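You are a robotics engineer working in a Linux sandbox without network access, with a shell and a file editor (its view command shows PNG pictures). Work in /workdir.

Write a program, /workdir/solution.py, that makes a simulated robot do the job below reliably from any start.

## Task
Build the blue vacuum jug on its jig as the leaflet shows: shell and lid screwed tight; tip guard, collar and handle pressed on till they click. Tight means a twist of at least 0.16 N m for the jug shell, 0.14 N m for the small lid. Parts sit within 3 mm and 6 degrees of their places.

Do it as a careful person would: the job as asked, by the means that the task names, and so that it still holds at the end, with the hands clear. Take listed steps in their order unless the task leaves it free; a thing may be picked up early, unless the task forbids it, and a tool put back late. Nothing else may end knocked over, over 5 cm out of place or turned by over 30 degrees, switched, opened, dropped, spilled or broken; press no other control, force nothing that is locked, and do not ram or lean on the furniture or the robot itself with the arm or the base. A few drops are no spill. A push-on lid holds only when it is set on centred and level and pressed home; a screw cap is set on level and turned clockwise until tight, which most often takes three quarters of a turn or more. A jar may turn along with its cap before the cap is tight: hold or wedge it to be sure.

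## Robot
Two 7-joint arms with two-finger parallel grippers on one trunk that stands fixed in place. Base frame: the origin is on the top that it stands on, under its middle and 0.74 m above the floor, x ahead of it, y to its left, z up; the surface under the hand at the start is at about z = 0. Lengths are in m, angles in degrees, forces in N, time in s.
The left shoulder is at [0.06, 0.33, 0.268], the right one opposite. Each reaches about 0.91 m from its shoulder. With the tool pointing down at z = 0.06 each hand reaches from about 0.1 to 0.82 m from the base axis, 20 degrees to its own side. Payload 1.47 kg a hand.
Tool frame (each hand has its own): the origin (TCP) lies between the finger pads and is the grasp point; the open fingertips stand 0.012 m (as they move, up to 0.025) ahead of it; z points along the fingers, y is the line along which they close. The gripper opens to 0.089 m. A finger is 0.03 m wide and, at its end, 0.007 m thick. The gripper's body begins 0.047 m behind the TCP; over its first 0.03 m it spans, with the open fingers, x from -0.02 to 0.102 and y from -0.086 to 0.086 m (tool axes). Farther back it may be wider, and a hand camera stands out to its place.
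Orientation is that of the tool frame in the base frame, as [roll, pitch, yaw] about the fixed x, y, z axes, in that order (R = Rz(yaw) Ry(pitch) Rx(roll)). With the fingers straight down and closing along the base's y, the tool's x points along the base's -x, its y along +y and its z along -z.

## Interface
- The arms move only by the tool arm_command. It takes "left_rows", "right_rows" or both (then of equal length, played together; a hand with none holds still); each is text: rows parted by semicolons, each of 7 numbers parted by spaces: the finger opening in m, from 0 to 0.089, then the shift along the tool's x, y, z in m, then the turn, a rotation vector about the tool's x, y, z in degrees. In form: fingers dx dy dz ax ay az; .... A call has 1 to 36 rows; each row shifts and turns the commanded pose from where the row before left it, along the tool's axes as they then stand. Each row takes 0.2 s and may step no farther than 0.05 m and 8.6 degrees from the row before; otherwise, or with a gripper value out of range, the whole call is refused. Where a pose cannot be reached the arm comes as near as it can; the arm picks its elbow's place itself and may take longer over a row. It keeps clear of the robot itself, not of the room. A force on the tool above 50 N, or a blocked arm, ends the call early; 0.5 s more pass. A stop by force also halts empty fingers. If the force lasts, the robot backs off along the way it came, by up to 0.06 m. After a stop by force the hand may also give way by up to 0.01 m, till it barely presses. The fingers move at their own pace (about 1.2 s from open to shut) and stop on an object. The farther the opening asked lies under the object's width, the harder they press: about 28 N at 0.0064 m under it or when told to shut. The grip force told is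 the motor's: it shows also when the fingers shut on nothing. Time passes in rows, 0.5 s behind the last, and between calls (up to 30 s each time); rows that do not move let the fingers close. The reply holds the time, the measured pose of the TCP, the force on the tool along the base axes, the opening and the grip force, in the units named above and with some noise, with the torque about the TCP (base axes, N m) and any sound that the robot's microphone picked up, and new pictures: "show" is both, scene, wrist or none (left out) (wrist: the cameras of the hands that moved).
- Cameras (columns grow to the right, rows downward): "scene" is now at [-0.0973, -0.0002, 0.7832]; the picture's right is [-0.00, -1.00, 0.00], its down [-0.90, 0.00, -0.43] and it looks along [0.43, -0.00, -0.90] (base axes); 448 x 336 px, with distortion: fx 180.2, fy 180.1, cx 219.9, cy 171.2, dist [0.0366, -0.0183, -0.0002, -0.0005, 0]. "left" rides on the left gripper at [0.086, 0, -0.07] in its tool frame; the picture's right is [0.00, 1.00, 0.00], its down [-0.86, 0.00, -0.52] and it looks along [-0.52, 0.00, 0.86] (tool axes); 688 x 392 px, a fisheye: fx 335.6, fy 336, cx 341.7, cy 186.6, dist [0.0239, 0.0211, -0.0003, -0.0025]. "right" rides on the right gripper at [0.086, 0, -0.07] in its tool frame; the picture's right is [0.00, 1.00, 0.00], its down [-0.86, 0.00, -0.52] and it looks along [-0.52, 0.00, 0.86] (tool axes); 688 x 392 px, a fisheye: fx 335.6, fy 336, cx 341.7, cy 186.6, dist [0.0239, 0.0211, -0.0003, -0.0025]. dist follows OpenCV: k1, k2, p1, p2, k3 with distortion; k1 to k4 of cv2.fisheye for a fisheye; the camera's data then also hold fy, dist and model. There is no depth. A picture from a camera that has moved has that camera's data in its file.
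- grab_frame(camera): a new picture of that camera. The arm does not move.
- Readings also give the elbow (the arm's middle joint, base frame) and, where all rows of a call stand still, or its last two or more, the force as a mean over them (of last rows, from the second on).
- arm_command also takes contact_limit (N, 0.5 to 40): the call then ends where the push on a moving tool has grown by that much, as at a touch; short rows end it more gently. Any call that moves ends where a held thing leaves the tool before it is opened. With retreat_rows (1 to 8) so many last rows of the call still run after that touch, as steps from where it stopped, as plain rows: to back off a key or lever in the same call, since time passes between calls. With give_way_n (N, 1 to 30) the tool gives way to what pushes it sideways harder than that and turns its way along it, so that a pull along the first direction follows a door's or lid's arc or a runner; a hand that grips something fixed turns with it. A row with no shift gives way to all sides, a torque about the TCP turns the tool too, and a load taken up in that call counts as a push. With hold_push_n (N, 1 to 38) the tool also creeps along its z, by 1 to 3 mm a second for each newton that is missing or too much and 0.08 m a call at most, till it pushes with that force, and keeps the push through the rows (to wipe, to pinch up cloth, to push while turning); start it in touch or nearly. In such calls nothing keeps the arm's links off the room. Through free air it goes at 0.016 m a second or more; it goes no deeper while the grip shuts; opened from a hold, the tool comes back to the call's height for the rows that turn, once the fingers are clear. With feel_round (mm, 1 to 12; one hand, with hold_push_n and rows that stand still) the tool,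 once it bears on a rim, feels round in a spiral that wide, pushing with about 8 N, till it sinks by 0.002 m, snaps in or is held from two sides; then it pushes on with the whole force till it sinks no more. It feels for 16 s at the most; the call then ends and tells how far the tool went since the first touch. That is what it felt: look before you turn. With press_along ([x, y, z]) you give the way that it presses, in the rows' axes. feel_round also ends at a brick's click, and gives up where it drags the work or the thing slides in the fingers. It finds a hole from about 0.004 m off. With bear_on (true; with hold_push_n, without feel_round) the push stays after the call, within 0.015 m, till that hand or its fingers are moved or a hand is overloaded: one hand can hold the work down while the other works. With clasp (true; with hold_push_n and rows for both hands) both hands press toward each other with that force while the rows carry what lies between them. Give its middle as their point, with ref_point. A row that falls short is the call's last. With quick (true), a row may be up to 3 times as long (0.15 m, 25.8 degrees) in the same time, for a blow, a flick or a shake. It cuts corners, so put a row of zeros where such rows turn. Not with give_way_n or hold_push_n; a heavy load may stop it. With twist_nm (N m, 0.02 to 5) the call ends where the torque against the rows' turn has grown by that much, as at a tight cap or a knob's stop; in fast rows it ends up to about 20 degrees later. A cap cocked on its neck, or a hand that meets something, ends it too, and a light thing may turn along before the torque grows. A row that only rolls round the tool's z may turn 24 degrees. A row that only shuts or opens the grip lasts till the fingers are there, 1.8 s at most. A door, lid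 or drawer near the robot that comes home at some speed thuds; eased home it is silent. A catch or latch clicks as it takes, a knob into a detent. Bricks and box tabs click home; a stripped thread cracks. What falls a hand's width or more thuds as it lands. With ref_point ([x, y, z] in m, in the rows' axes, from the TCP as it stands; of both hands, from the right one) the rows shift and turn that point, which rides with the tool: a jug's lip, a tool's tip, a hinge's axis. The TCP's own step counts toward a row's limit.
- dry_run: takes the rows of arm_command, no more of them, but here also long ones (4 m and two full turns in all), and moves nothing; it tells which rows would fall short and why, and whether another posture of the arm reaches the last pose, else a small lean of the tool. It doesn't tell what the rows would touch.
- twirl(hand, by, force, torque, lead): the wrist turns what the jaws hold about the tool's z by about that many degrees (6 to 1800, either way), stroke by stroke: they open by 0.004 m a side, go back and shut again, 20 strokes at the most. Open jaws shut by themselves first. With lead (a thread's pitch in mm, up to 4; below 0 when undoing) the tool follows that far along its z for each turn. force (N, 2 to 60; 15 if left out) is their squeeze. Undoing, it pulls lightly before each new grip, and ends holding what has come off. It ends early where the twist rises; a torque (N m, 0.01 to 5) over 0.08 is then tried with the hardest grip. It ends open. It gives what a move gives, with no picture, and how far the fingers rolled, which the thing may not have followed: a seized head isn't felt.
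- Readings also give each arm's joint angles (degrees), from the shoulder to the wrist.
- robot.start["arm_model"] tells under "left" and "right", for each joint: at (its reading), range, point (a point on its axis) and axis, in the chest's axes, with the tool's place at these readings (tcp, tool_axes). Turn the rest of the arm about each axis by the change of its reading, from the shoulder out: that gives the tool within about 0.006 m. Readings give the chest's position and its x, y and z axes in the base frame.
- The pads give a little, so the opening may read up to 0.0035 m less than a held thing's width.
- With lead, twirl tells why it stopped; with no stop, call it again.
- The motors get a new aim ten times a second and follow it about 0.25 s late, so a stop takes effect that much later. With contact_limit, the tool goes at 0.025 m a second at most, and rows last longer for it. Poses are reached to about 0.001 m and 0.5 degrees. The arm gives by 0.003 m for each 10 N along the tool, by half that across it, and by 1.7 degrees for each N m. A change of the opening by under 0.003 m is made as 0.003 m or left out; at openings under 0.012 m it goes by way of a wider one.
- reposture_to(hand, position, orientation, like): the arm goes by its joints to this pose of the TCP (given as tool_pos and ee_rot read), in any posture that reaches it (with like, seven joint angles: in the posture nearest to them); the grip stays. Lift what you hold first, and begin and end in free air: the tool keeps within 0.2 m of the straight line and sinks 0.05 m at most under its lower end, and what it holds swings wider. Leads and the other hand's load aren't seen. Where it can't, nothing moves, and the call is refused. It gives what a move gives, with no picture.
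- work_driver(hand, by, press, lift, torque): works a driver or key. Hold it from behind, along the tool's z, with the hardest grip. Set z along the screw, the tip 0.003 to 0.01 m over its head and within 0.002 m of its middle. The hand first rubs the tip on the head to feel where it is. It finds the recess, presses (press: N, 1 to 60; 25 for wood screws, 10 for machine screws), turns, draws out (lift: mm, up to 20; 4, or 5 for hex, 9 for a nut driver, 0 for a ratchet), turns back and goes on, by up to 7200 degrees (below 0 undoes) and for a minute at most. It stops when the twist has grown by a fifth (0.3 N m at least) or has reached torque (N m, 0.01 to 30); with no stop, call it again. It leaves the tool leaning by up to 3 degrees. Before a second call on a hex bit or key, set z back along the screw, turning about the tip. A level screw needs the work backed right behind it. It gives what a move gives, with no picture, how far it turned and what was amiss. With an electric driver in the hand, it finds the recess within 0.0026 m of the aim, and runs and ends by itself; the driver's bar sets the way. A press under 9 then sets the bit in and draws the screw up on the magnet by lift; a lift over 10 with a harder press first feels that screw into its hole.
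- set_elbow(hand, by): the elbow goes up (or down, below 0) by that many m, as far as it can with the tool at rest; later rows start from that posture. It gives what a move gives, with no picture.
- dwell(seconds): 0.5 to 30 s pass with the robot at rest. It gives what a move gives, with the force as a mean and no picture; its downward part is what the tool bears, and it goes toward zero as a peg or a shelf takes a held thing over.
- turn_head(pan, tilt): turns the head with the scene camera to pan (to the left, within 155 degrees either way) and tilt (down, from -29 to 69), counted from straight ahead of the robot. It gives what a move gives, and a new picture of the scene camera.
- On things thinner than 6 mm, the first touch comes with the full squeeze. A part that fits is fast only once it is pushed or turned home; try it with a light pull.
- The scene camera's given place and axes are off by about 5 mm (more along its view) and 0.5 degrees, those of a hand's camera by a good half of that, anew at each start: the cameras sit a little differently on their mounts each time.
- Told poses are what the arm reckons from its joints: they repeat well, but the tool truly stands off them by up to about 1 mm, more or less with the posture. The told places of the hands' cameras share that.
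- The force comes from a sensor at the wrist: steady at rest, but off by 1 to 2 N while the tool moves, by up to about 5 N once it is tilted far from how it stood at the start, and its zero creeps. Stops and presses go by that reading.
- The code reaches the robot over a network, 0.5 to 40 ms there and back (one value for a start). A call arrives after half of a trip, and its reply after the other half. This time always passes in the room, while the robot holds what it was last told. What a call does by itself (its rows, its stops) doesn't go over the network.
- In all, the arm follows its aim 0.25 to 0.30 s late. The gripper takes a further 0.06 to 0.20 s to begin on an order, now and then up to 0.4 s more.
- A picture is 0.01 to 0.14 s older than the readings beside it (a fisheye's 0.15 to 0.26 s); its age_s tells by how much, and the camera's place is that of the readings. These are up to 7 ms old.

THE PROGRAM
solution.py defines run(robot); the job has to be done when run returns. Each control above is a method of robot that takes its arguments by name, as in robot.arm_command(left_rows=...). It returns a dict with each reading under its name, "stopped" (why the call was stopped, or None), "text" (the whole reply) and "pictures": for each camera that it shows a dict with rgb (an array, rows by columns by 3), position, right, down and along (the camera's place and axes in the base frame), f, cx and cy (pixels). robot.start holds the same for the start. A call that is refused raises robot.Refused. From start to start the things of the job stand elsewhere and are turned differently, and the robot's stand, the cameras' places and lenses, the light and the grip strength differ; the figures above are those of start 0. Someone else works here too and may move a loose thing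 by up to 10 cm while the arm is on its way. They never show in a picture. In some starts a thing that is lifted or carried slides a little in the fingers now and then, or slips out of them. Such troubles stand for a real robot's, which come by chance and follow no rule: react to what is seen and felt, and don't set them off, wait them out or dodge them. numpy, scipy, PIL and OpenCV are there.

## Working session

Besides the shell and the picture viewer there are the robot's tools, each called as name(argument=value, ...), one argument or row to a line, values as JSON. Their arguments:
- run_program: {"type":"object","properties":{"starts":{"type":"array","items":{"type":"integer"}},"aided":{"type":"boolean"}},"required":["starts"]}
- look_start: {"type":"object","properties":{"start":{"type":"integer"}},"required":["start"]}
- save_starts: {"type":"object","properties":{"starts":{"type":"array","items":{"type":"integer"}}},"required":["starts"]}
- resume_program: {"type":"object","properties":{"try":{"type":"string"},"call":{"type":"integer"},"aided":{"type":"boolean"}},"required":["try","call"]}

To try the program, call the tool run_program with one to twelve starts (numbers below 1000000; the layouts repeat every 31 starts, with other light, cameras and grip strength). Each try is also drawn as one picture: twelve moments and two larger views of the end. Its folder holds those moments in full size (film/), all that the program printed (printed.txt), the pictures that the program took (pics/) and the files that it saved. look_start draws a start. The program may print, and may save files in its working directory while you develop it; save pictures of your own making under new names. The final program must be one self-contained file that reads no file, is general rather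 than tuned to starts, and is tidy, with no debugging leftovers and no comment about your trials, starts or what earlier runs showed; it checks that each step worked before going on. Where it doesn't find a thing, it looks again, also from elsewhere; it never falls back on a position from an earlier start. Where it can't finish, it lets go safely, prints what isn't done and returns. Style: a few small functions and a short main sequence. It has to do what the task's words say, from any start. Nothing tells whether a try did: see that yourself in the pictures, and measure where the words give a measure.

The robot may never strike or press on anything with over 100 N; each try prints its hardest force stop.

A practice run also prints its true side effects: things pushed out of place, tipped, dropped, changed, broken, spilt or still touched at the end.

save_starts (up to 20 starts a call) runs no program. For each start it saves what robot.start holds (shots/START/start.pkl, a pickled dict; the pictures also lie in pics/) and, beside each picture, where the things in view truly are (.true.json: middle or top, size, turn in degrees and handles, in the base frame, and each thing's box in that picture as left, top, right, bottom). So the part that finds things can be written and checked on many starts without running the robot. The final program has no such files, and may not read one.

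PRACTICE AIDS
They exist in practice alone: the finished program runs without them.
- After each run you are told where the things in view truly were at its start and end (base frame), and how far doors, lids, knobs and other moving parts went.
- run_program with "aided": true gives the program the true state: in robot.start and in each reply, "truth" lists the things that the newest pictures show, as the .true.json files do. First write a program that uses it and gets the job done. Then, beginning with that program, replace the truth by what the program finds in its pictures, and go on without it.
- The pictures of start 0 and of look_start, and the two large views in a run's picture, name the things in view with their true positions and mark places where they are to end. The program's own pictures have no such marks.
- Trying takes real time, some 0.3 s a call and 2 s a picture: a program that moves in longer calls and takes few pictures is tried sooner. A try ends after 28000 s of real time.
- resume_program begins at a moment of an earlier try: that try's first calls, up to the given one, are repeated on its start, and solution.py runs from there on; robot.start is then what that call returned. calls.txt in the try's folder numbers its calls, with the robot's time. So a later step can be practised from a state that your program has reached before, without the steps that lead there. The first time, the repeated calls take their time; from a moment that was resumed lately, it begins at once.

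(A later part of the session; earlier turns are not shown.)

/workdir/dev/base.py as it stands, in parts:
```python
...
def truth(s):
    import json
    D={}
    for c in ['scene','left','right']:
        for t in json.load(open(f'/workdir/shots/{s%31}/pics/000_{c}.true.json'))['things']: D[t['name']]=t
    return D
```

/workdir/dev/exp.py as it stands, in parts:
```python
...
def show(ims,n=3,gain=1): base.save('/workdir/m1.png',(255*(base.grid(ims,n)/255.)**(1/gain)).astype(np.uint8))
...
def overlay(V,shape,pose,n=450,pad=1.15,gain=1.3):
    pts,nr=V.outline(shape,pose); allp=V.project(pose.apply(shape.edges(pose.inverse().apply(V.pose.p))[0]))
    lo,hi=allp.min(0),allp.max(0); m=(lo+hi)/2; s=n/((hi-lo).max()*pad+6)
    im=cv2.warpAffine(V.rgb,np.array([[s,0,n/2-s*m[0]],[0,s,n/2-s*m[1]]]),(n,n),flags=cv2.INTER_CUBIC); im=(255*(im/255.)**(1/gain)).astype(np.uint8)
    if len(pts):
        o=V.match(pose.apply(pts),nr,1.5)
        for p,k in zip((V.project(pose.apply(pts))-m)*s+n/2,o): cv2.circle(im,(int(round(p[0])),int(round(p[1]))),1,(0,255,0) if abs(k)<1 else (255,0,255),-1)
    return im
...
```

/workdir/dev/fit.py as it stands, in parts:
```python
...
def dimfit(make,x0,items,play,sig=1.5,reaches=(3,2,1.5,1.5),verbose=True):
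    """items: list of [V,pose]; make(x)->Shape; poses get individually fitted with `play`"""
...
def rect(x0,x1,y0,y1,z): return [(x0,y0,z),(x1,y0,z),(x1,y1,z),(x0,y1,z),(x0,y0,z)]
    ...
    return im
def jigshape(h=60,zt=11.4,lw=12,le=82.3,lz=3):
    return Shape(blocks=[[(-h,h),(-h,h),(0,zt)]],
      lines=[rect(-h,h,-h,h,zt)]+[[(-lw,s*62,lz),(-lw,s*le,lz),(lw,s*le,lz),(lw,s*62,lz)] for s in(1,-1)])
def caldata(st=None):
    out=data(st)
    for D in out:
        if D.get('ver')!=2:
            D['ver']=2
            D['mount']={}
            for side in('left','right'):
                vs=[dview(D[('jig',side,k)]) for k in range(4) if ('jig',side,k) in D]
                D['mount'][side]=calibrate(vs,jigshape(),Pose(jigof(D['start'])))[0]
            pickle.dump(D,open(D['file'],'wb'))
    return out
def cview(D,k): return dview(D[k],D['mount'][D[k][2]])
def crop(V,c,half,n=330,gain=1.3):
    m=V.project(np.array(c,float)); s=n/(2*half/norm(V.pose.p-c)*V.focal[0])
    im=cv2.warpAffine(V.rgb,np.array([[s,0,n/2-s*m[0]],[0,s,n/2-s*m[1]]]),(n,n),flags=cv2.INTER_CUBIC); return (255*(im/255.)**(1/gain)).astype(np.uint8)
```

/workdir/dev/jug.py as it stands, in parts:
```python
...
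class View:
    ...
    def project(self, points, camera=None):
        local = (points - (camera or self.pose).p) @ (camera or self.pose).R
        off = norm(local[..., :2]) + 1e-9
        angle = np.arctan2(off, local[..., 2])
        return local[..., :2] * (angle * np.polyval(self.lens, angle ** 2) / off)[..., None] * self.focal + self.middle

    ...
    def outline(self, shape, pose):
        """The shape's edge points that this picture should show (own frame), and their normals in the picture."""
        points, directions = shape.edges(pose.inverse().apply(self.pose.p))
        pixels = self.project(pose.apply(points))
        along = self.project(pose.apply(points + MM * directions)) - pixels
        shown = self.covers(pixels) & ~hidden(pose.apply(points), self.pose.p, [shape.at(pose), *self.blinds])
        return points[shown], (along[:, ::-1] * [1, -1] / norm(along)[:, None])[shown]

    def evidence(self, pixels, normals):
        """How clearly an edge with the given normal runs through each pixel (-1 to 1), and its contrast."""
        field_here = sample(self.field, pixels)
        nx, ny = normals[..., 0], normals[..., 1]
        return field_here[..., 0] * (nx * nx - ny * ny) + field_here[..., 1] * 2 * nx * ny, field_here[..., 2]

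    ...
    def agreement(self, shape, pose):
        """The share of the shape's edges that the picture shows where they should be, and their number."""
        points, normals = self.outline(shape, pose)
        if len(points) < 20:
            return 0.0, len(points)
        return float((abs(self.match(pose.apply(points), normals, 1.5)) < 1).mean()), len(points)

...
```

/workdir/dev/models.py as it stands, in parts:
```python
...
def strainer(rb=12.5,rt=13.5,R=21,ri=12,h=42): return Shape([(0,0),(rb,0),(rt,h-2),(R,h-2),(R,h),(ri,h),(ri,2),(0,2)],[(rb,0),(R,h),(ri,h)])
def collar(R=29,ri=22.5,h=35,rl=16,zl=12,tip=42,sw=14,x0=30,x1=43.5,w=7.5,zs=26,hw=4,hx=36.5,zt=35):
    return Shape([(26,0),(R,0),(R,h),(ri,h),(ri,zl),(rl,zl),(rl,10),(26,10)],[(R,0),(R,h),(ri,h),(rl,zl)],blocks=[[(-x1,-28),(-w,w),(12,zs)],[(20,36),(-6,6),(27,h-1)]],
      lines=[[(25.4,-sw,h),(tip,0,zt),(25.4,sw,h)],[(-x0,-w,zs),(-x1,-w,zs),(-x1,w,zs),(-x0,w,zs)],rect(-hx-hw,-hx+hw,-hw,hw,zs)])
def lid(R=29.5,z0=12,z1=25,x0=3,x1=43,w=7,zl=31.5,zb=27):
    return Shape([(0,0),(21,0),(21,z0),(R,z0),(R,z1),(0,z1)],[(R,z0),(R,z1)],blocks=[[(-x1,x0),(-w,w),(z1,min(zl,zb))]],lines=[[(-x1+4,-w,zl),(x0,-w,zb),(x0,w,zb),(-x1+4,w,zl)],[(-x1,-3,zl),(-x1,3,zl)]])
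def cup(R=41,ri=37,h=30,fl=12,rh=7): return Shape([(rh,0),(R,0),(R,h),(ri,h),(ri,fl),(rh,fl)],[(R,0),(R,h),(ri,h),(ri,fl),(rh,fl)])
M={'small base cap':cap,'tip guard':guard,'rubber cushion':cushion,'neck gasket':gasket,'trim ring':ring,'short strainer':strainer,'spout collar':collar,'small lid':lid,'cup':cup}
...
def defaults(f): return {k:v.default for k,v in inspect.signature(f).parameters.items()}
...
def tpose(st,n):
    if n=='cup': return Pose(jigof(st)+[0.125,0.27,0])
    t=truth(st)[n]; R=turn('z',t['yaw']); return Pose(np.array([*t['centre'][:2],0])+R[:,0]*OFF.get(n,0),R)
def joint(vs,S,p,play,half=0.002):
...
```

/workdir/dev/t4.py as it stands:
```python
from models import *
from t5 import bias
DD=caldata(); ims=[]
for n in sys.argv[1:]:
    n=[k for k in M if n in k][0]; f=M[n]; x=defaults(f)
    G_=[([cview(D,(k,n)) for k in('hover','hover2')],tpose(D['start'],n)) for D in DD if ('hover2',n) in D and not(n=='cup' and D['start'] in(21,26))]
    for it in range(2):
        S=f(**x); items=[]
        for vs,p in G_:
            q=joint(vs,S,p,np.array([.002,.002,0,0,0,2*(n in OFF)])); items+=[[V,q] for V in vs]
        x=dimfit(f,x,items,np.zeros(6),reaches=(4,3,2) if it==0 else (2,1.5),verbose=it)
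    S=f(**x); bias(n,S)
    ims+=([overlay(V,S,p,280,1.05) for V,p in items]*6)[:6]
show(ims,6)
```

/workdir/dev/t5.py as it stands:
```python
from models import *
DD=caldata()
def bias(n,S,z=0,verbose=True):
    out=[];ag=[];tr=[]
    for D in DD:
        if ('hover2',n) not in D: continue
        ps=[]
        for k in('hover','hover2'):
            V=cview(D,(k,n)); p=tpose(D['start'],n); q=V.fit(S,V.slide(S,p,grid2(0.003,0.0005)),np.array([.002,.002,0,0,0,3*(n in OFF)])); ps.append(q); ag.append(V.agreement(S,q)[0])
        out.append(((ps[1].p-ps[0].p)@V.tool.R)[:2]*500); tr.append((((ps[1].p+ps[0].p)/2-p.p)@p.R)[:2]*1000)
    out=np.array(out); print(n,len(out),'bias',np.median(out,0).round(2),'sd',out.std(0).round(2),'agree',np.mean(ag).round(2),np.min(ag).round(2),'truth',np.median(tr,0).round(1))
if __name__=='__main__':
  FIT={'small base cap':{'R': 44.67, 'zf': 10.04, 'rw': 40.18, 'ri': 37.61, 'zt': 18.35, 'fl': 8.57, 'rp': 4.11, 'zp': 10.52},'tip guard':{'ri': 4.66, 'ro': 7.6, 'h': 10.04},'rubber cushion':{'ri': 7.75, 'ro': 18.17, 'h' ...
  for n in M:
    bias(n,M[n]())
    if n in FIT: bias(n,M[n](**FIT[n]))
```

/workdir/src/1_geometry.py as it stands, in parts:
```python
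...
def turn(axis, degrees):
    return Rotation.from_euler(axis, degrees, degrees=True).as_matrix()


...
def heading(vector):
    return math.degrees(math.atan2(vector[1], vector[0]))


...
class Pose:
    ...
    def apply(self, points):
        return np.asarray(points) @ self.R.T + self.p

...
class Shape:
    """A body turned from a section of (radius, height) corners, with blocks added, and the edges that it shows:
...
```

```bash
cd /workdir/dev && sed -i "s/def jigshape(h=60,zt=11.4,/def jigshape(h=60,zt=12,/; s/D.get('ver')!=2/D.get('ver')!=3/; s/D\['ver'\]=2/D['ver']=3/" fit.py && python3 - <<'E'
s=open('models.py').read()
s=s.replace("def collar(R=29,ri=22.5,h=35,rl=16,zl=12,tip=42,sw=14,x0=30,x1=43.5,w=7.5,zs=26,hw=4,hx=36.5,zt=35):","def collar(R=29.3,ri=22.5,h=35,rl=15.5,zl=12,tip=44,sw=14.4,x1=44,w=7.8,zs=25.5,hw=4,hx=36.5,zt=35.5,rb=29.3,zb=0):")
s=s.replace("[(R,0),(R,h),(ri,h),(rl,zl)]","[(rb,zb),(R,h),(ri,h),(rl,zl)]").replace("(-x0,-w,zs),(-x1,-w,zs),(-x1,w,zs),(-x0,w,zs)","(-30,-w,zs),(-x1,-w,zs),(-x1,w,zs),(-30,w,zs)")
s=s.replace("def cup(R=41,ri=37,h=30,fl=12,rh=7): return Shape([(rh,0),(R,0),(R,h),(ri,h),(ri,fl),(rh,fl)],[(R,0),(R,h),(ri,h),(ri,fl),(rh,fl)])","def cup(R=40,ri=36.5,h=32,fl=12,rh=7,rf=30): return Shape([(rh,0),(R,0),(R,h),(ri,h),(ri,fl),(rh,fl)],[(R,0),(R,h),(ri,h),(rf,fl),(rh,fl)])")
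s=s.replace("R=29.5,z0=12,z1=25,x0=3,x1=43","R=30,z0=14,z1=25,x0=3.4,x1=44")
open('models.py','w').write(s)
E
sed -i 's/in(21,26)/in(21,26,13)/' t4.py; python3 t4.py cap guard cushion gasket ring strainer lid collar cup; python3 -c "
import cv2; a=cv2.imread('../m1.png'); cv2.imwrite('../m1.png',a[280*7:])"
```

```text
{'R': 44.08, 'zf': 12.03, 'rw': 39.47, 'ri': 37.25, 'zt': 20.15, 'fl': 10.27, 'rb': 43.5} sd [0.03 0.12 0.03 0.03 0.05 0.1  1.5 ] mad 0.28
small base cap 2 bias [-0.01  0.01] sd [0.04 0.14] agree 0.89 0.84 truth [ 0.1 -0. ]
{'ri': 4.82, 'ro': 7.44, 'h': 11.12} sd [0.05 0.04 0.08] mad 0.42
tip guard 3 bias [-0.1  0.1] sd [0.08 0.09] agree 0.93 0.88 truth [ 0.2 -0.2]
{'ri': 7.93, 'ro': 18.11, 'h': 11.53} sd [0.07 0.03 0.08] mad 0.38
rubber cushion 2 bias [-0.07 -0.02] sd [0.16 0.07] agree 0.9 0.87 truth [-0.2  0.3]
{'ri': 14.65, 'ro': 22.26, 'h': 10.98} sd [0.04 0.02 0.05] mad 0.44
neck gasket 4 bias [0.04 0.25] sd [0.17 0.09] agree 0.9 0.84 truth [ 0.  -0.1]
{'ri': 26.29, 'ro': 31.01, 'h': 4.3} sd [0.03 0.02 0.05] mad 0.45
trim ring 4 bias [ 0.01 -0.17] sd [0.11 0.21] agree 0.96 0.84 truth [0.1 0.5]
{'rb': 13.02, 'rt': 16.5, 'R': 21.25, 'ri': 12.49, 'h': 41.92} sd [0.05 0.41 0.03 0.03 0.05] mad 0.41
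short strainer 5 bias [ 0.08 -0.17] sd [0.2 0.2] agree 0.9 0.87 truth [0.4 0.1]
{'R': 30.17, 'z0': 14.51, 'z1': 25.12, 'x0': 3.69, 'x1': 44.29, 'w': 6.96, 'zl': 31.31, 'zb': 27.06} sd [0.02 0.14 0.05 0.11 0.15 0.04 0.14 0.13] mad 0.42
small lid 6 bias [ 0.04 -0.22] sd [0.16 0.23] agree 0.83 0.71 truth [-0.1  0.1]
{'R': 29.7, 'ri': 22.47, 'h': 35.03, 'rl': 15.42, 'zl': 12.0, 'tip': 43.88, 'sw': 15.48, 'x1': 43.94, 'w': 7.89, 'zs': 25.13, 'hw': 4.11, 'hx': 36.58, 'zt': 35.61, 'rb': 30.62, 'zb': 0.22} sd [0.02 0.02 0.04 0.1  0.26 0.19 0.13 0.11 0.08 0.12 0.07 0.11 0.19 0.05 0.21] mad 0.45
spout collar 7 bias [ 0.06 -0.09] sd [0.1  0.11] agree 0.65 0.57 truth [-0.5 -0.1]
{'R': 40.68, 'ri': 36.55, 'h': 32.82, 'fl': 12.19, 'rh': 7.08, 'rf': 30.21} sd [0.04 0.04 0.08 0.12 0.08 0.06] mad 0.64
cup 2 bias [ 0.06 -0.12] sd [0.06 0.07] agree 0.61 0.55 truth [ 0.2 -0. ]
```

View /workdir/m1.png

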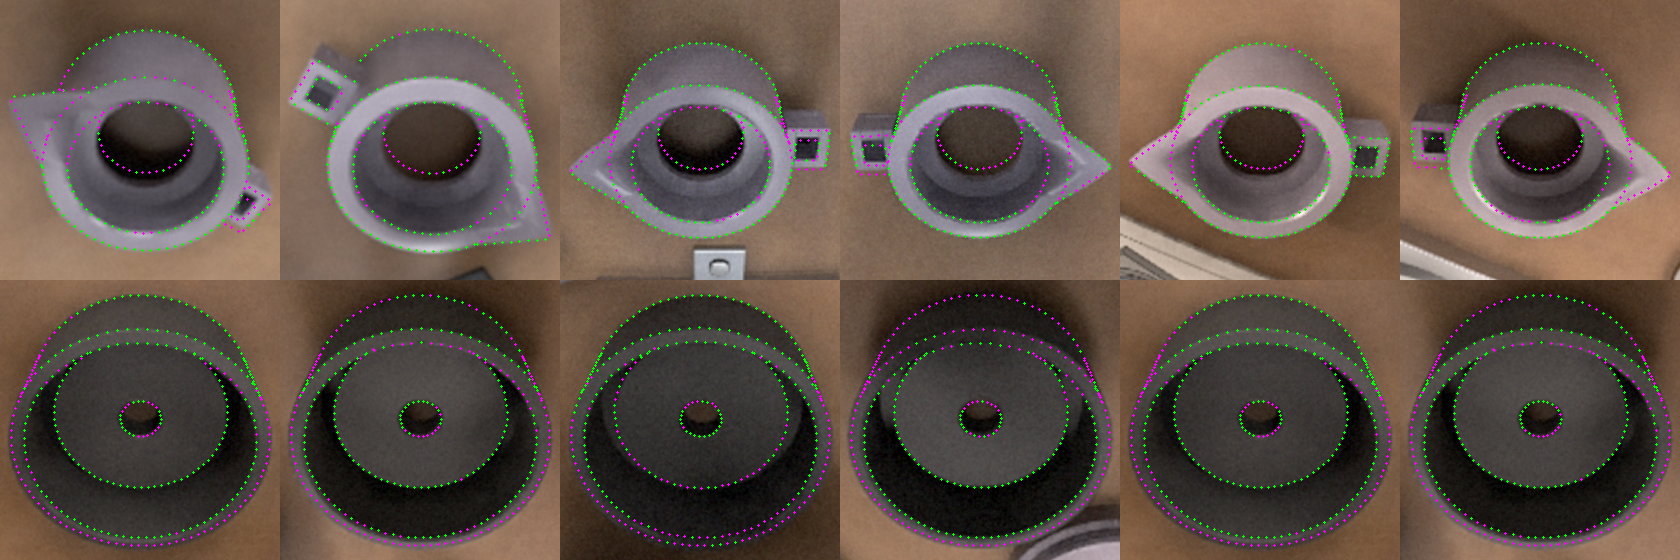

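```bash
cd /workdir/dev && python3 - <<'E'
from fit import *
ims=[]
DD=caldata()
for n in ['jug shell','glass liner']:
    for D in DD:
      for k in ('hover','hover2'):
        if (k,n) in D: t=truth(D['start'])[n]; ims.append(crop(cview(D,(k,n)),np.array(t['centre'])+[0,0,0.015*(t['tilt']==0)],0.085,280))
show(ims[:30],6)
E
```

```text
(no output)
```

View /workdir/m1.png

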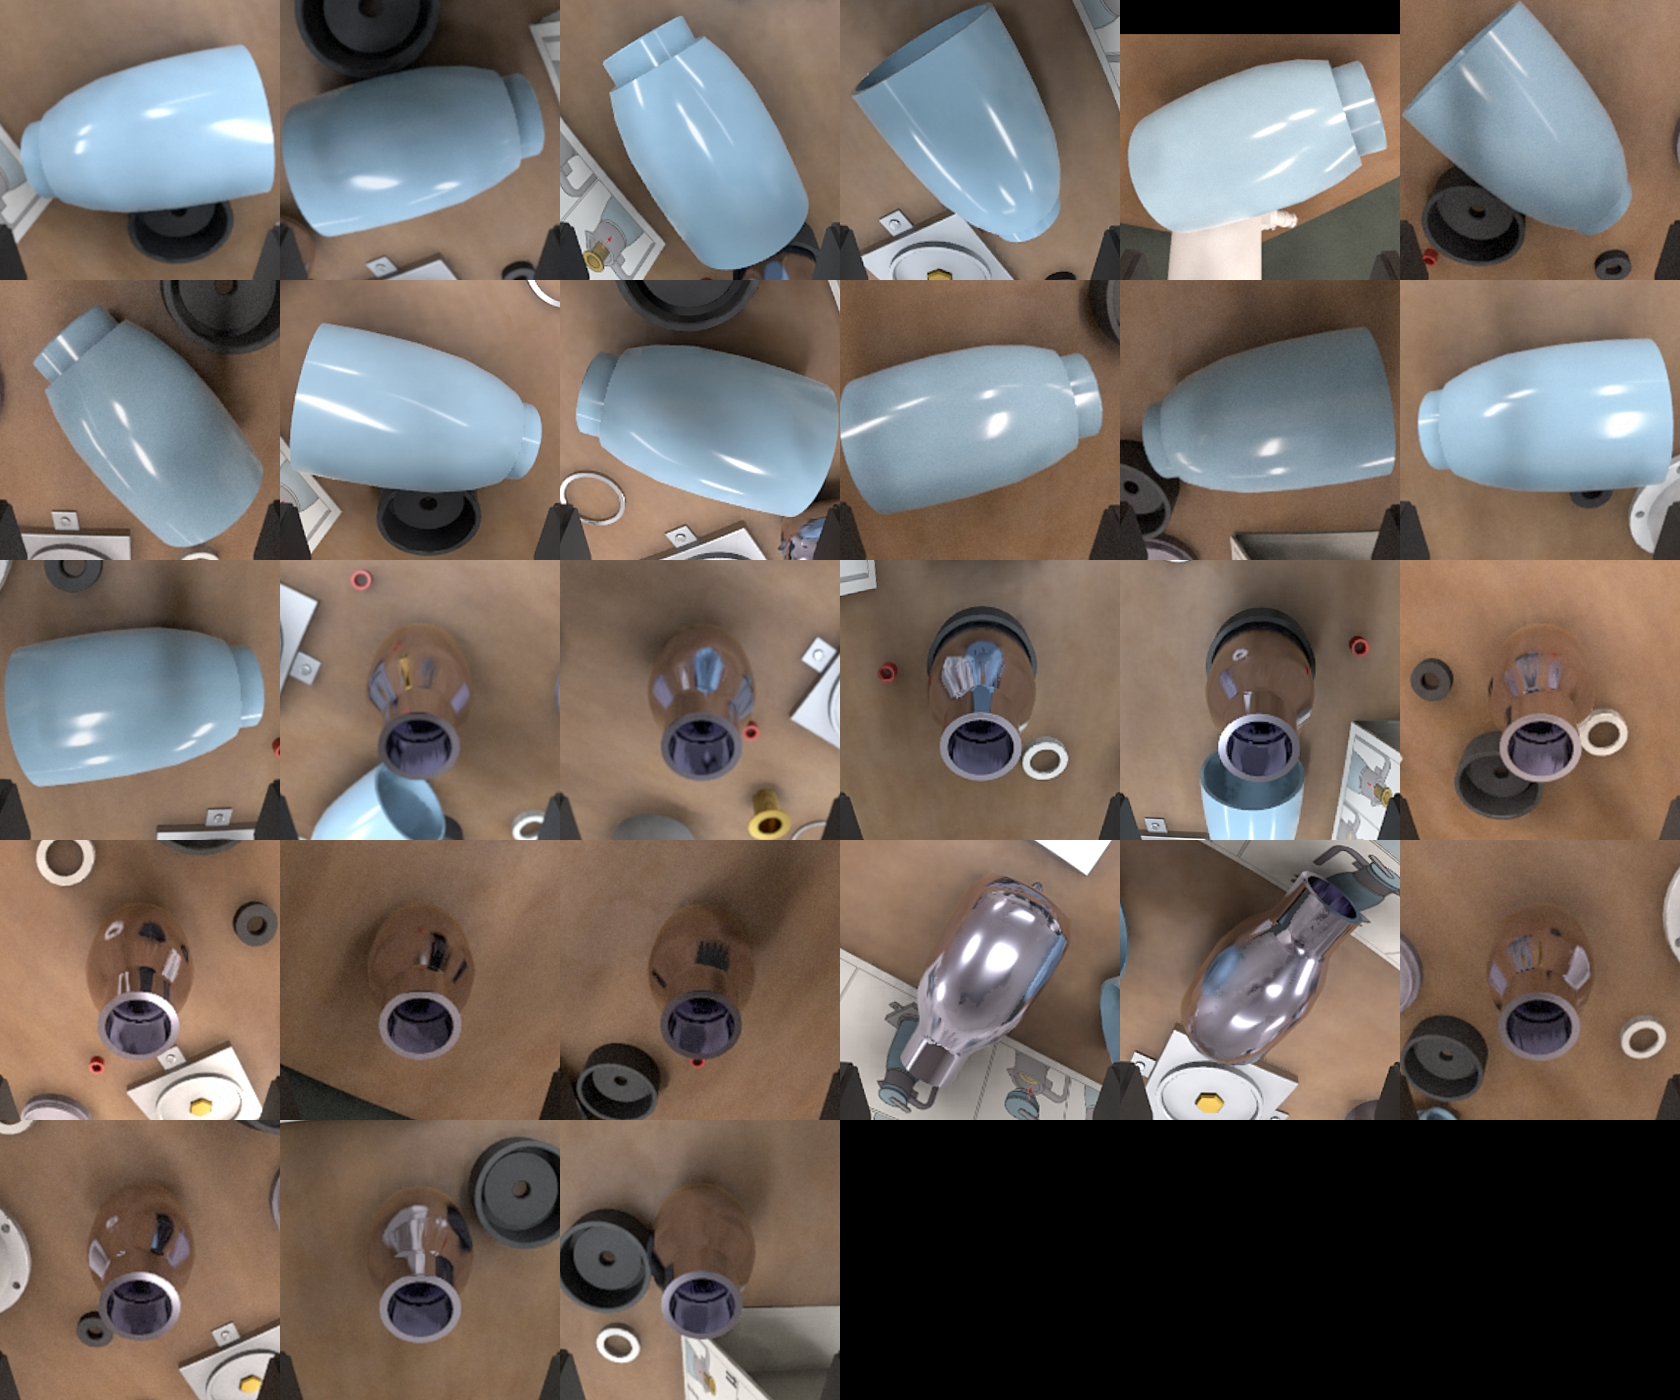

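```bash
cd /workdir/dev && cat >> models.py <<'E'
def shell(r0=44,r1=43.5,r2=42,r3=39.5,r4=35.5,r5=30.5,zs=120,rn=25.5,ri=22.5,h=136,rb=41.5):
    return Shape([(rb,0),(r0,0),(r1,30),(r2,60),(r3,85),(r4,104),(r5,zs),(rn,zs),(rn,h),(ri,h),(ri,117),(33,104),(40,60)],[(rb,0),(r0,0),(r5,zs),(rn,h),(ri,h)])
def liner(r0=30,r1=35,r2=35,r3=32,r4=26,zn=113,rn=19,ri=15.5,h=136):
    return Shape([(0,0),(3.5,0),(3.5,8),(r0,8),(r1,16),(r2,70),(r3,86),(r4,100),(rn,zn),(rn,h),(ri,h),(ri,100),(0,100)],[(rn,h),(ri,h)])
def lying(c,h,tilt):
    R=turn('z',h)@turn('y',tilt); return Pose(np.array(c)-0.068*R[:,2],R)
E
cat > t7.py <<'E'
from models import *
DD=caldata(); ims=[]
def best(vs,S,t):
    if not t['tilt']: return Pose([*t['centre'][:2],t['foot_top_z'][0]])
    def sc(p):
        s=0
        for V in vs:
            pts,nr=V.outline(S,p); s+=V.evidence(V.project(p.apply(pts))[None],nr)[0].mean()
        return s
    return max([lying(t['centre'],h,t['tilt']) for h in range(0,360,3)],key=sc)
for n,f in(('jug shell',shell),('glass liner',liner)):
    x=defaults(f); S=f(); G_=[]
    for D in DD:
        vs=[cview(D,(k,n)) for k in('hover','hover2') if (k,n) in D]; t=truth(D['start'])[n]; p=best(vs,S,t); G_.append([vs,p,t])
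    for it in range(3):
        S=f(**x); items=[]
        for g in G_:
            vs,p,t=g; g[1]=q=joint(vs,S,p,np.array([.002,.002,0.0005,1,1,2])*(1 if t['tilt'] else np.array([1,1,0,0,0,0]))); items+=[[V,q] for V in vs]
        x=dimfit(f,x,items,np.zeros(6),reaches=(6,4,3) if it==0 else (3,2),verbose=it==2)
    S=f(**x)
    for vs,q,t in G_: print(t['tilt'],round(q.tilt,1),q.p[2].round(4),((q.apply([0,0,0.068])-t['centre'])*1000).round(1),round(heading(q.R[:,2])),t['yaw'],[round(V.agreement(S,q)[0],2) for V in vs])
    ims+=([overlay(V,S,p,280,1.05) for V,p in items]*6)[:12]
show(ims,6)
E
time python3 t7.py
```

```text
{'r0': 43.9, 'r1': 44.38, 'r2': 43.41, 'r3': 41.23, 'r4': 36.84, 'r5': 30.34, 'zs': 120.76, 'rn': 25.15, 'ri': 23.28, 'h': 136.42, 'rb': 41.97} sd [0.04 0.06 0.06 0.07 0.08 0.07 0.05 0.06 0.97 0.05 0.23] mad 0.45
94 93.6 0.048 [-0.5 -0.5  0.7] -16 67.0 [0.76, 0.73]
94 93.9 0.0482 [-0.3 -0.6  0.5] -91 -13.0 [0.6, 0.69]
94 93.3 0.0475 [-0.3 -1.6  0.6] -123 171.0 [0.82]
94 94.0 0.048 [ 1.5 -0.7  0.3] 129 -162.0 [0.66, 0.56]
94 93.6 0.0477 [-0.6  0.1  0.4] 135 -169.0 [0.69, 0.73]
94 93.4 0.0476 [ 1.5 -0.3  0.7] -167 111.0 [0.7, 0.73]
94 93.6 0.0474 [0.4 0.1 0.1] 7 94.0 [0.85, 0.8]
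{'r0': 31.1, 'r1': 34.64, 'r2': 34.84, 'r3': 31.68, 'r4': 26.44, 'zn': 109.19, 'rn': 19.25, 'ri': 15.32, 'h': 135.75} sd [1.43 0.08 0.07 0.09 0.15 0.62 0.02 0.03 0.04] mad 0.4
0 0.0 0.0 [ 0.3 -0.7  0. ] 0 -109.0 [0.73, 0.8]
0 0.0 0.005 [-0.4 -0.4  1. ] 0 -90.0 [0.91, 0.8]
0 0.0 0.0 [-0.3  0.6  0. ] 0 160.0 [0.72, 0.83]
0 0.0 0.0 [0.2 0.1 0. ] 0 -151.0 [0.81, 0.63]
75 75.2 0.0265 [ 0.6 -0.3 -0.2] -2 102.0 [0.66, 0.76]
0 0.0 0.0 [ 0.  -0.1  0. ] 0 -113.0 [0.82, 0.84]
0 0.0 0.0 [0.8 0.3 0. ] 0 -117.0 [0.33, 0.77]
real	1m13.431s
user	1m13.724s
sys	0m0.319s
```

View /workdir/m1.png

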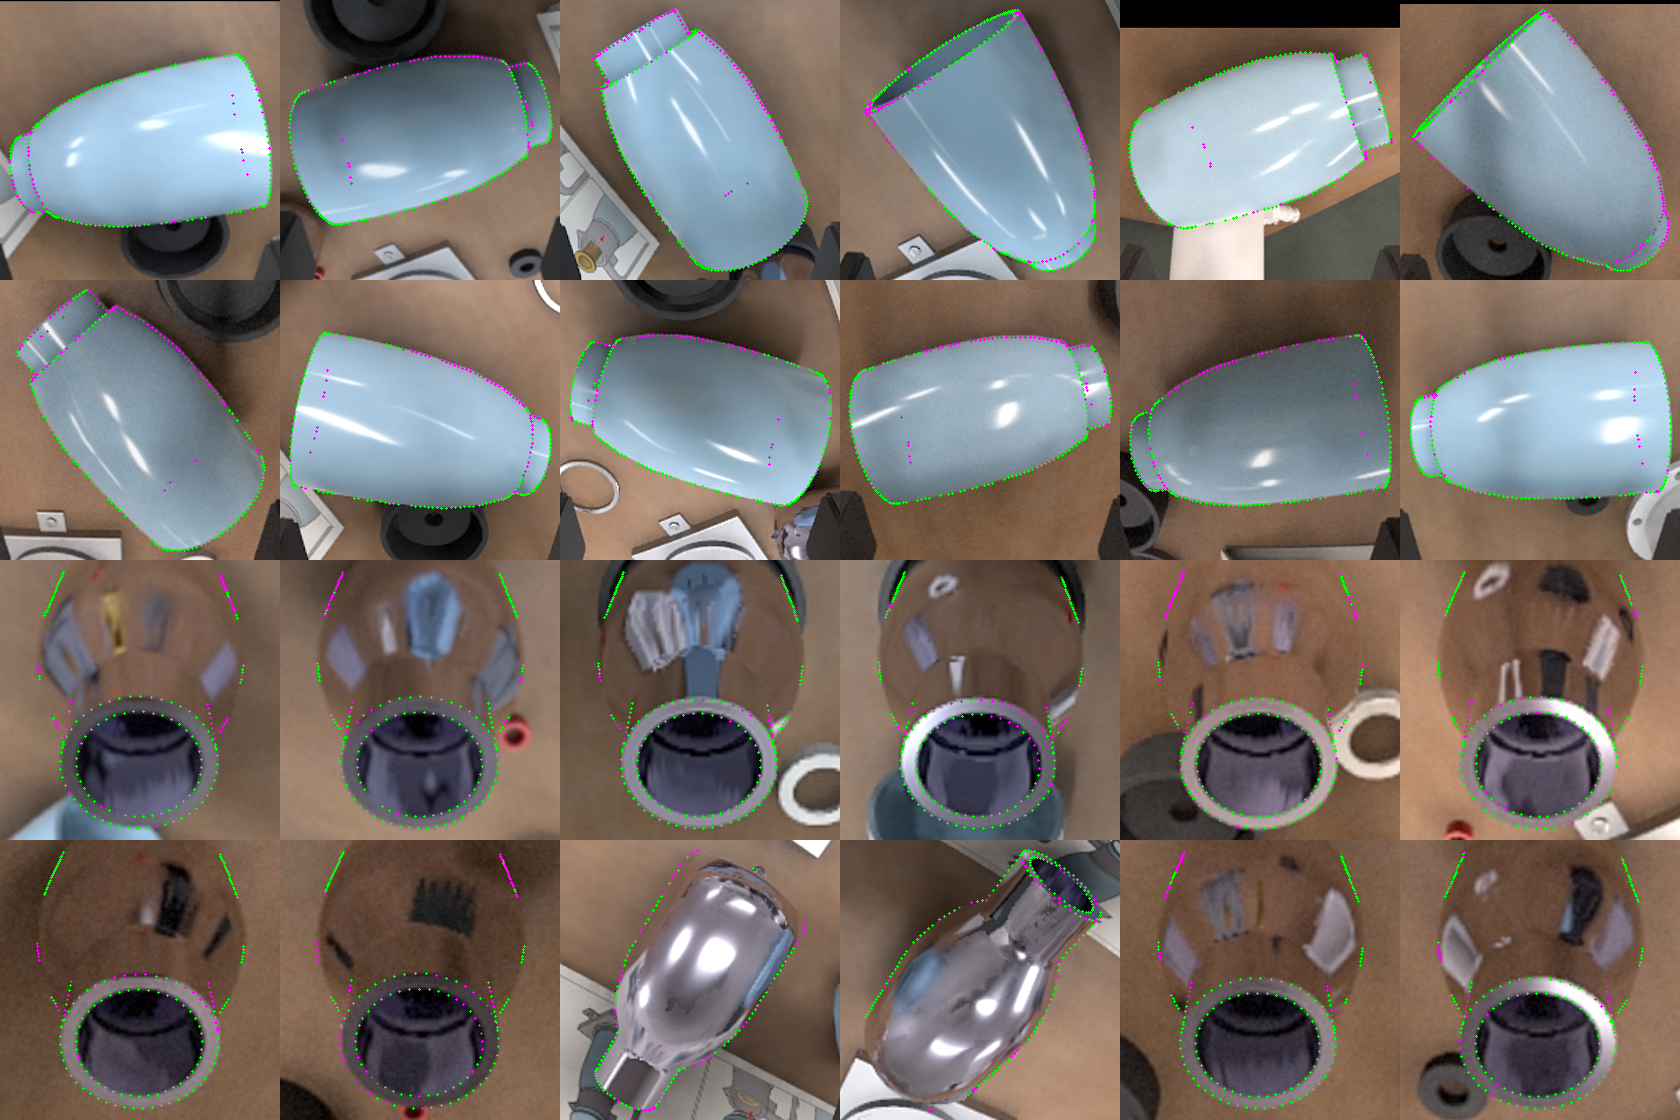

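```bash
cd /workdir/dev && cat >> models.py <<'E'
def handle(xa=27,w=7.5,zt=114,xg=-27,rc=16,zb=17,t=9,zu=104):
    arc=[(xg+rc-rc*math.sin(a),zt-rc+rc*math.cos(a)) for a in np.radians([0,30,60,90])]
    path=[(xa,zt-1.5)]+[(x+1.5*math.sin(a),z-1.5*math.cos(a)) for (x,z),a in zip(arc,np.radians([0,30,60,90]))]+[(xg+1.5,zb)]
    inner=[(xa,zu+1.5),(xg+t+5,zu+1.5),(xg+t-1,zu-5),(xg+t-1,zb)]
    return Shape(blocks=[[(xg+8,xa),(-w,w),(zu,zt-1)],[(xg+1,xg+t),(-w,w),(15,zt-8)],[(16,23.5),(-3.7,3.7),(94,zu)]],
      lines=[[(x,s*w,z) for x,z in p] for s in(1,-1) for p in(path,inner)]+[[(xa,-w,zt),(xa,w,zt)]])
def stand(x0=-37,x1=40,w=20,z=5,p0=11,p1=28,pw=8,zp=103):
    return Shape(blocks=[[(x0,x1),(-w,w),(0,z)],[(p0,p1),(-pw,pw),(0,zp)]],lines=[rect(x0,x1,-w,w,z)]+[[(x,s*pw,10),(x,s*pw,zp)] for x in(p0,p1) for s in(1,-1)])
E
cat > t8.py <<'E'
from models import *
DD=caldata(); ims=[]; n='jug handle'
items=[[cview(D,(k,n)),tpose(D['start'],n)] for D in DD for k in('hover','hover2') if (k,n) in D]
print(len(items))
for V,p in items[:12:2]+items[1:6:2]:
    S=handle(); T=stand(); S.marks+=T.marks; S.blocks=np.vstack([S.blocks,T.blocks]); ims.append(overlay(V,S,p,540,1.15,1.6))
show(ims[:6],3)
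E
time python3 t8.py
```

```text
14
real	0m1.444s
user	0m1.478s
sys	0m0.153s
```

View /workdir/m1.png

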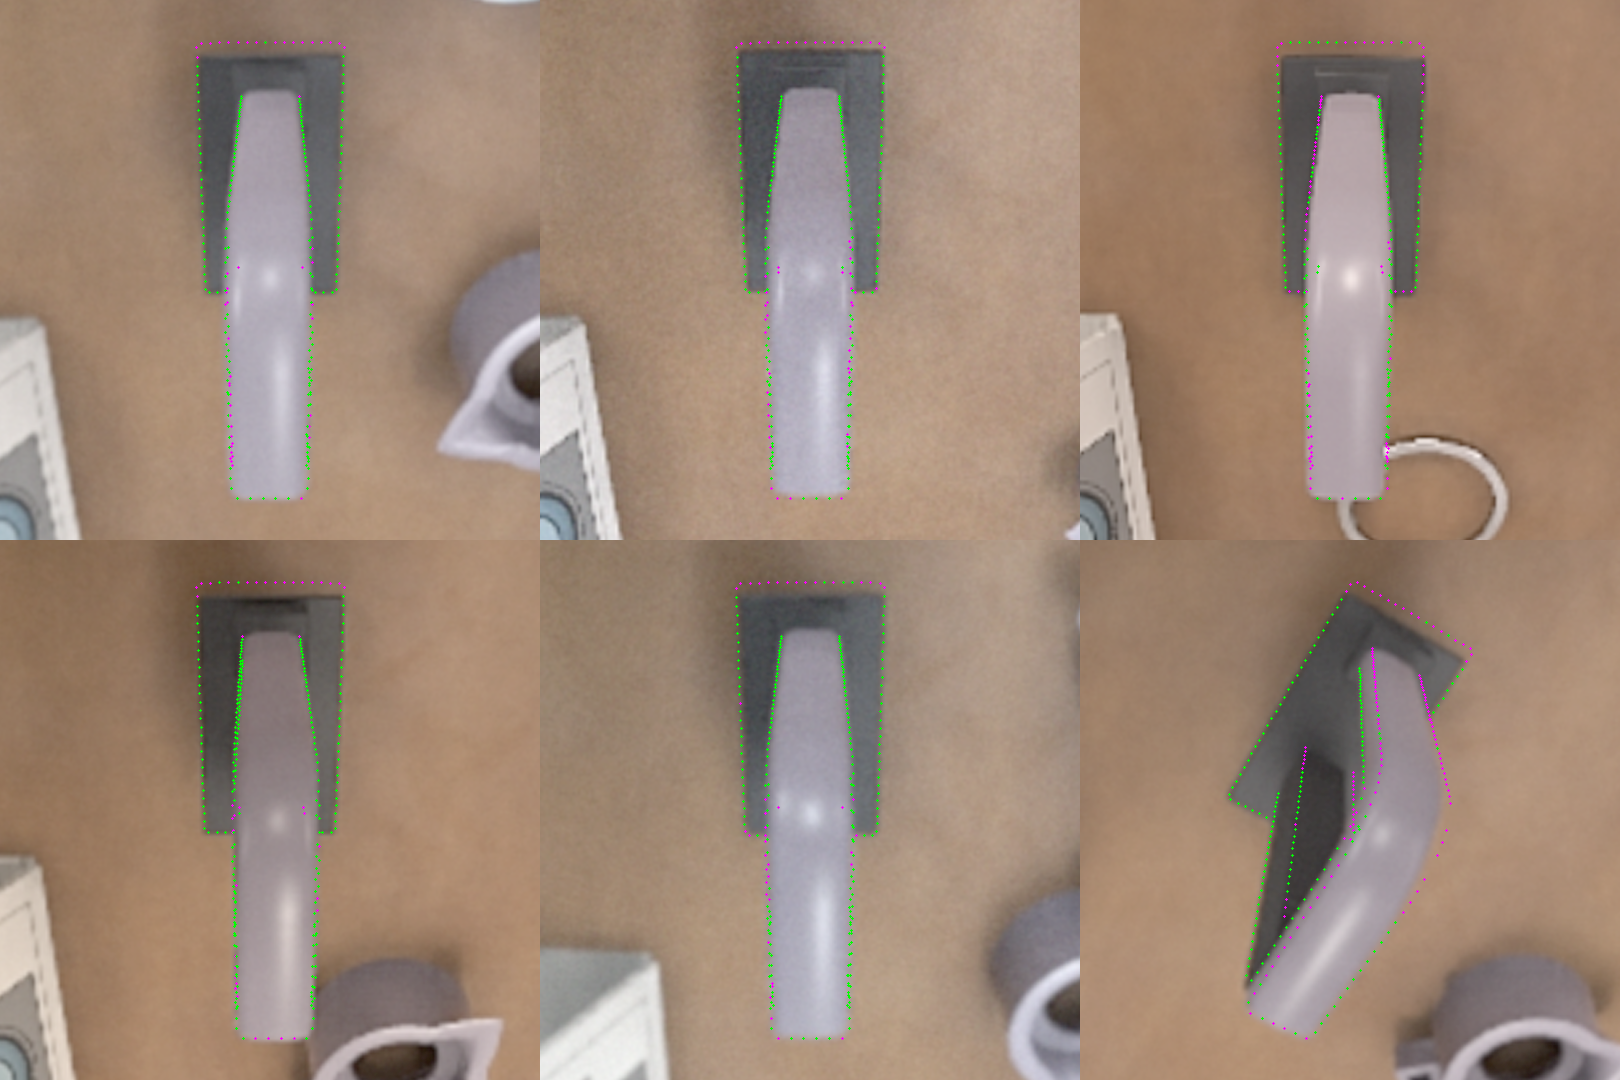

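```bash
cd /workdir/dev && python3 - <<'E'
s=open('models.py').read()
s=s[:s.index('def handle(')]+'''def handle(xa=27,w=7.5,zt=111,xg=-24,rc=16,zb=16,ze=113.5,xe=-26.5):
    path=[(xa,zt)]+[(xg+rc-rc*math.sin(a),zt-rc+rc*math.cos(a)) for a in np.radians([0,45,90])]+[(xg,zb)]
    return Shape(blocks=[[(-16,27),(-6.5,6.5),(104,113)],[(-26,-19),(-6.5,6.5),(15,106)],[(16,23.5),(-3.7,3.7),(94,104)]],
      lines=[[(x,s*w,z) for x,z in path] for s in(1,-1)]+[[(xa,-6,ze),(xa,6,ze)],[(xe,-6,zb),(xe,6,zb)]])
def stand(x0=-33,x1=40,w=20,z=5,p0=11,p1=28,pw=8):
    return Shape(blocks=[[(x0,x1),(-w,w),(0,z)],[(p0,p1),(-pw,pw),(0,103)]],lines=[rect(x0,x1,-w,w,z)]+[[(x,s*pw,10),(x,s*pw,103)] for x in(p0,p1) for s in(1,-1)])
def leaflet(w=210,d=193,h=265,t=153,z=1):
    return Shape(lines=[[(t,-w,h),(0,-w,z),(0,w,z),(t,w,h)]])
'''
open('models.py','w').write(s)
E
cat > t8.py <<'E'
from models import *
DD=caldata(); ims=[]; n='jug handle'
items=[[cview(D,(k,n)),tpose(D['start'],n)] for D in DD for k in('hover','hover2') if (k,n) in D]
for V,p in items: V.blinds.append(handle().at(p))
more=[[cview(D,('survey','right',k)),tpose(D['start'],n)] for D in DD for k in(0,1)]
for V,p in more: V.blinds.append(handle().at(p))
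x=dimfit(stand,defaults(stand),items+more,np.array([.0005,.0005,0,0,0,0])); ims+=[overlay(V,stand(**x),p,330,1.15,1.6) for V,p in items[:3]+more[:2]]
for V,p in items: V.blinds.pop()
x=dimfit(handle,defaults(handle),items,np.zeros(6)); ims+=[overlay(V,handle(**x),p,330,1.15,1.6) for V,p in items[:3]+items[-2:]]
print([round(V.agreement(handle(**x),p)[0],2) for V,p in items])
def lp(st): t=truth(st)['leaflet']; R=turn('z',t['yaw']+90); return Pose(np.array([*t['centre'][:2],0])-0.0965*R[:,0],R)
items=[[cview(D,('survey',s,0)),lp(D['start'])] for D in DD for s in('left','right')]
x=dimfit(leaflet,defaults(leaflet),items,np.array([.003,.003,0,0,0,0.5]),sig=5,reaches=(6,4,3,2)); ims+=[overlay(V,leaflet(**x),p,330,0.8,1) for V,p in items[:5]]
print([(round(V.agreement(leaflet(**x),p)[0],2),((p.p-lp(DD[i//2]['start']).p)*1000).round()[:2].tolist()) for i,(V,p) in enumerate(items)])
show(ims,5)
E
time python3 t8.py
```

```text
{'x0': -32.96, 'x1': 40.6, 'w': 20.1, 'z': 4.04, 'p0': 13.29, 'p1': 27.23, 'pw': 7.8} sd [0.13 0.12 0.04 0.3  0.17 0.15 0.03] mad 0.27
{'xa': 27.31, 'w': 7.45, 'zt': 110.76, 'xg': -24.38, 'rc': 16.6, 'zb': 15.9, 'ze': 114.11, 'xe': -26.25} sd [0.09 0.03 0.32 0.14 0.88 1.43 0.15 0.42] mad 0.43
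[0.89, 0.68, 0.88, 0.63, 0.8, 0.54, 0.94, 0.55, 0.91, 0.65, 0.46, 0.24, 0.88, 0.62]
{'w': 209.12, 'd': 193.0, 'h': 264.67, 't': 153.57, 'z': 0.49} sd [0.78 5.   4.37 2.78 1.67] mad 0.13
[(0.94, [0.0, -7.0]), (0.96, [1.0, 2.0]), (0.98, [1.0, 2.0]), (0.92, [-1.0, -3.0]), (0.98, [2.0, -7.0]), (0.76, [-0.0, -2.0]), (0.8, [1.0, 3.0]), (0.95, [0.0, -3.0]), (0.92, [0.0, 3.0]), (0.75, [-1.0, -3.0]), (0.83, [1.0, 4.0]), (0.8, [-1.0, -2.0]), (0.8, [-2.0, 5.0]), (0.92, [1.0, -2.0])]
real	0m13.840s
user	0m13.745s
sys	0m0.288s
```

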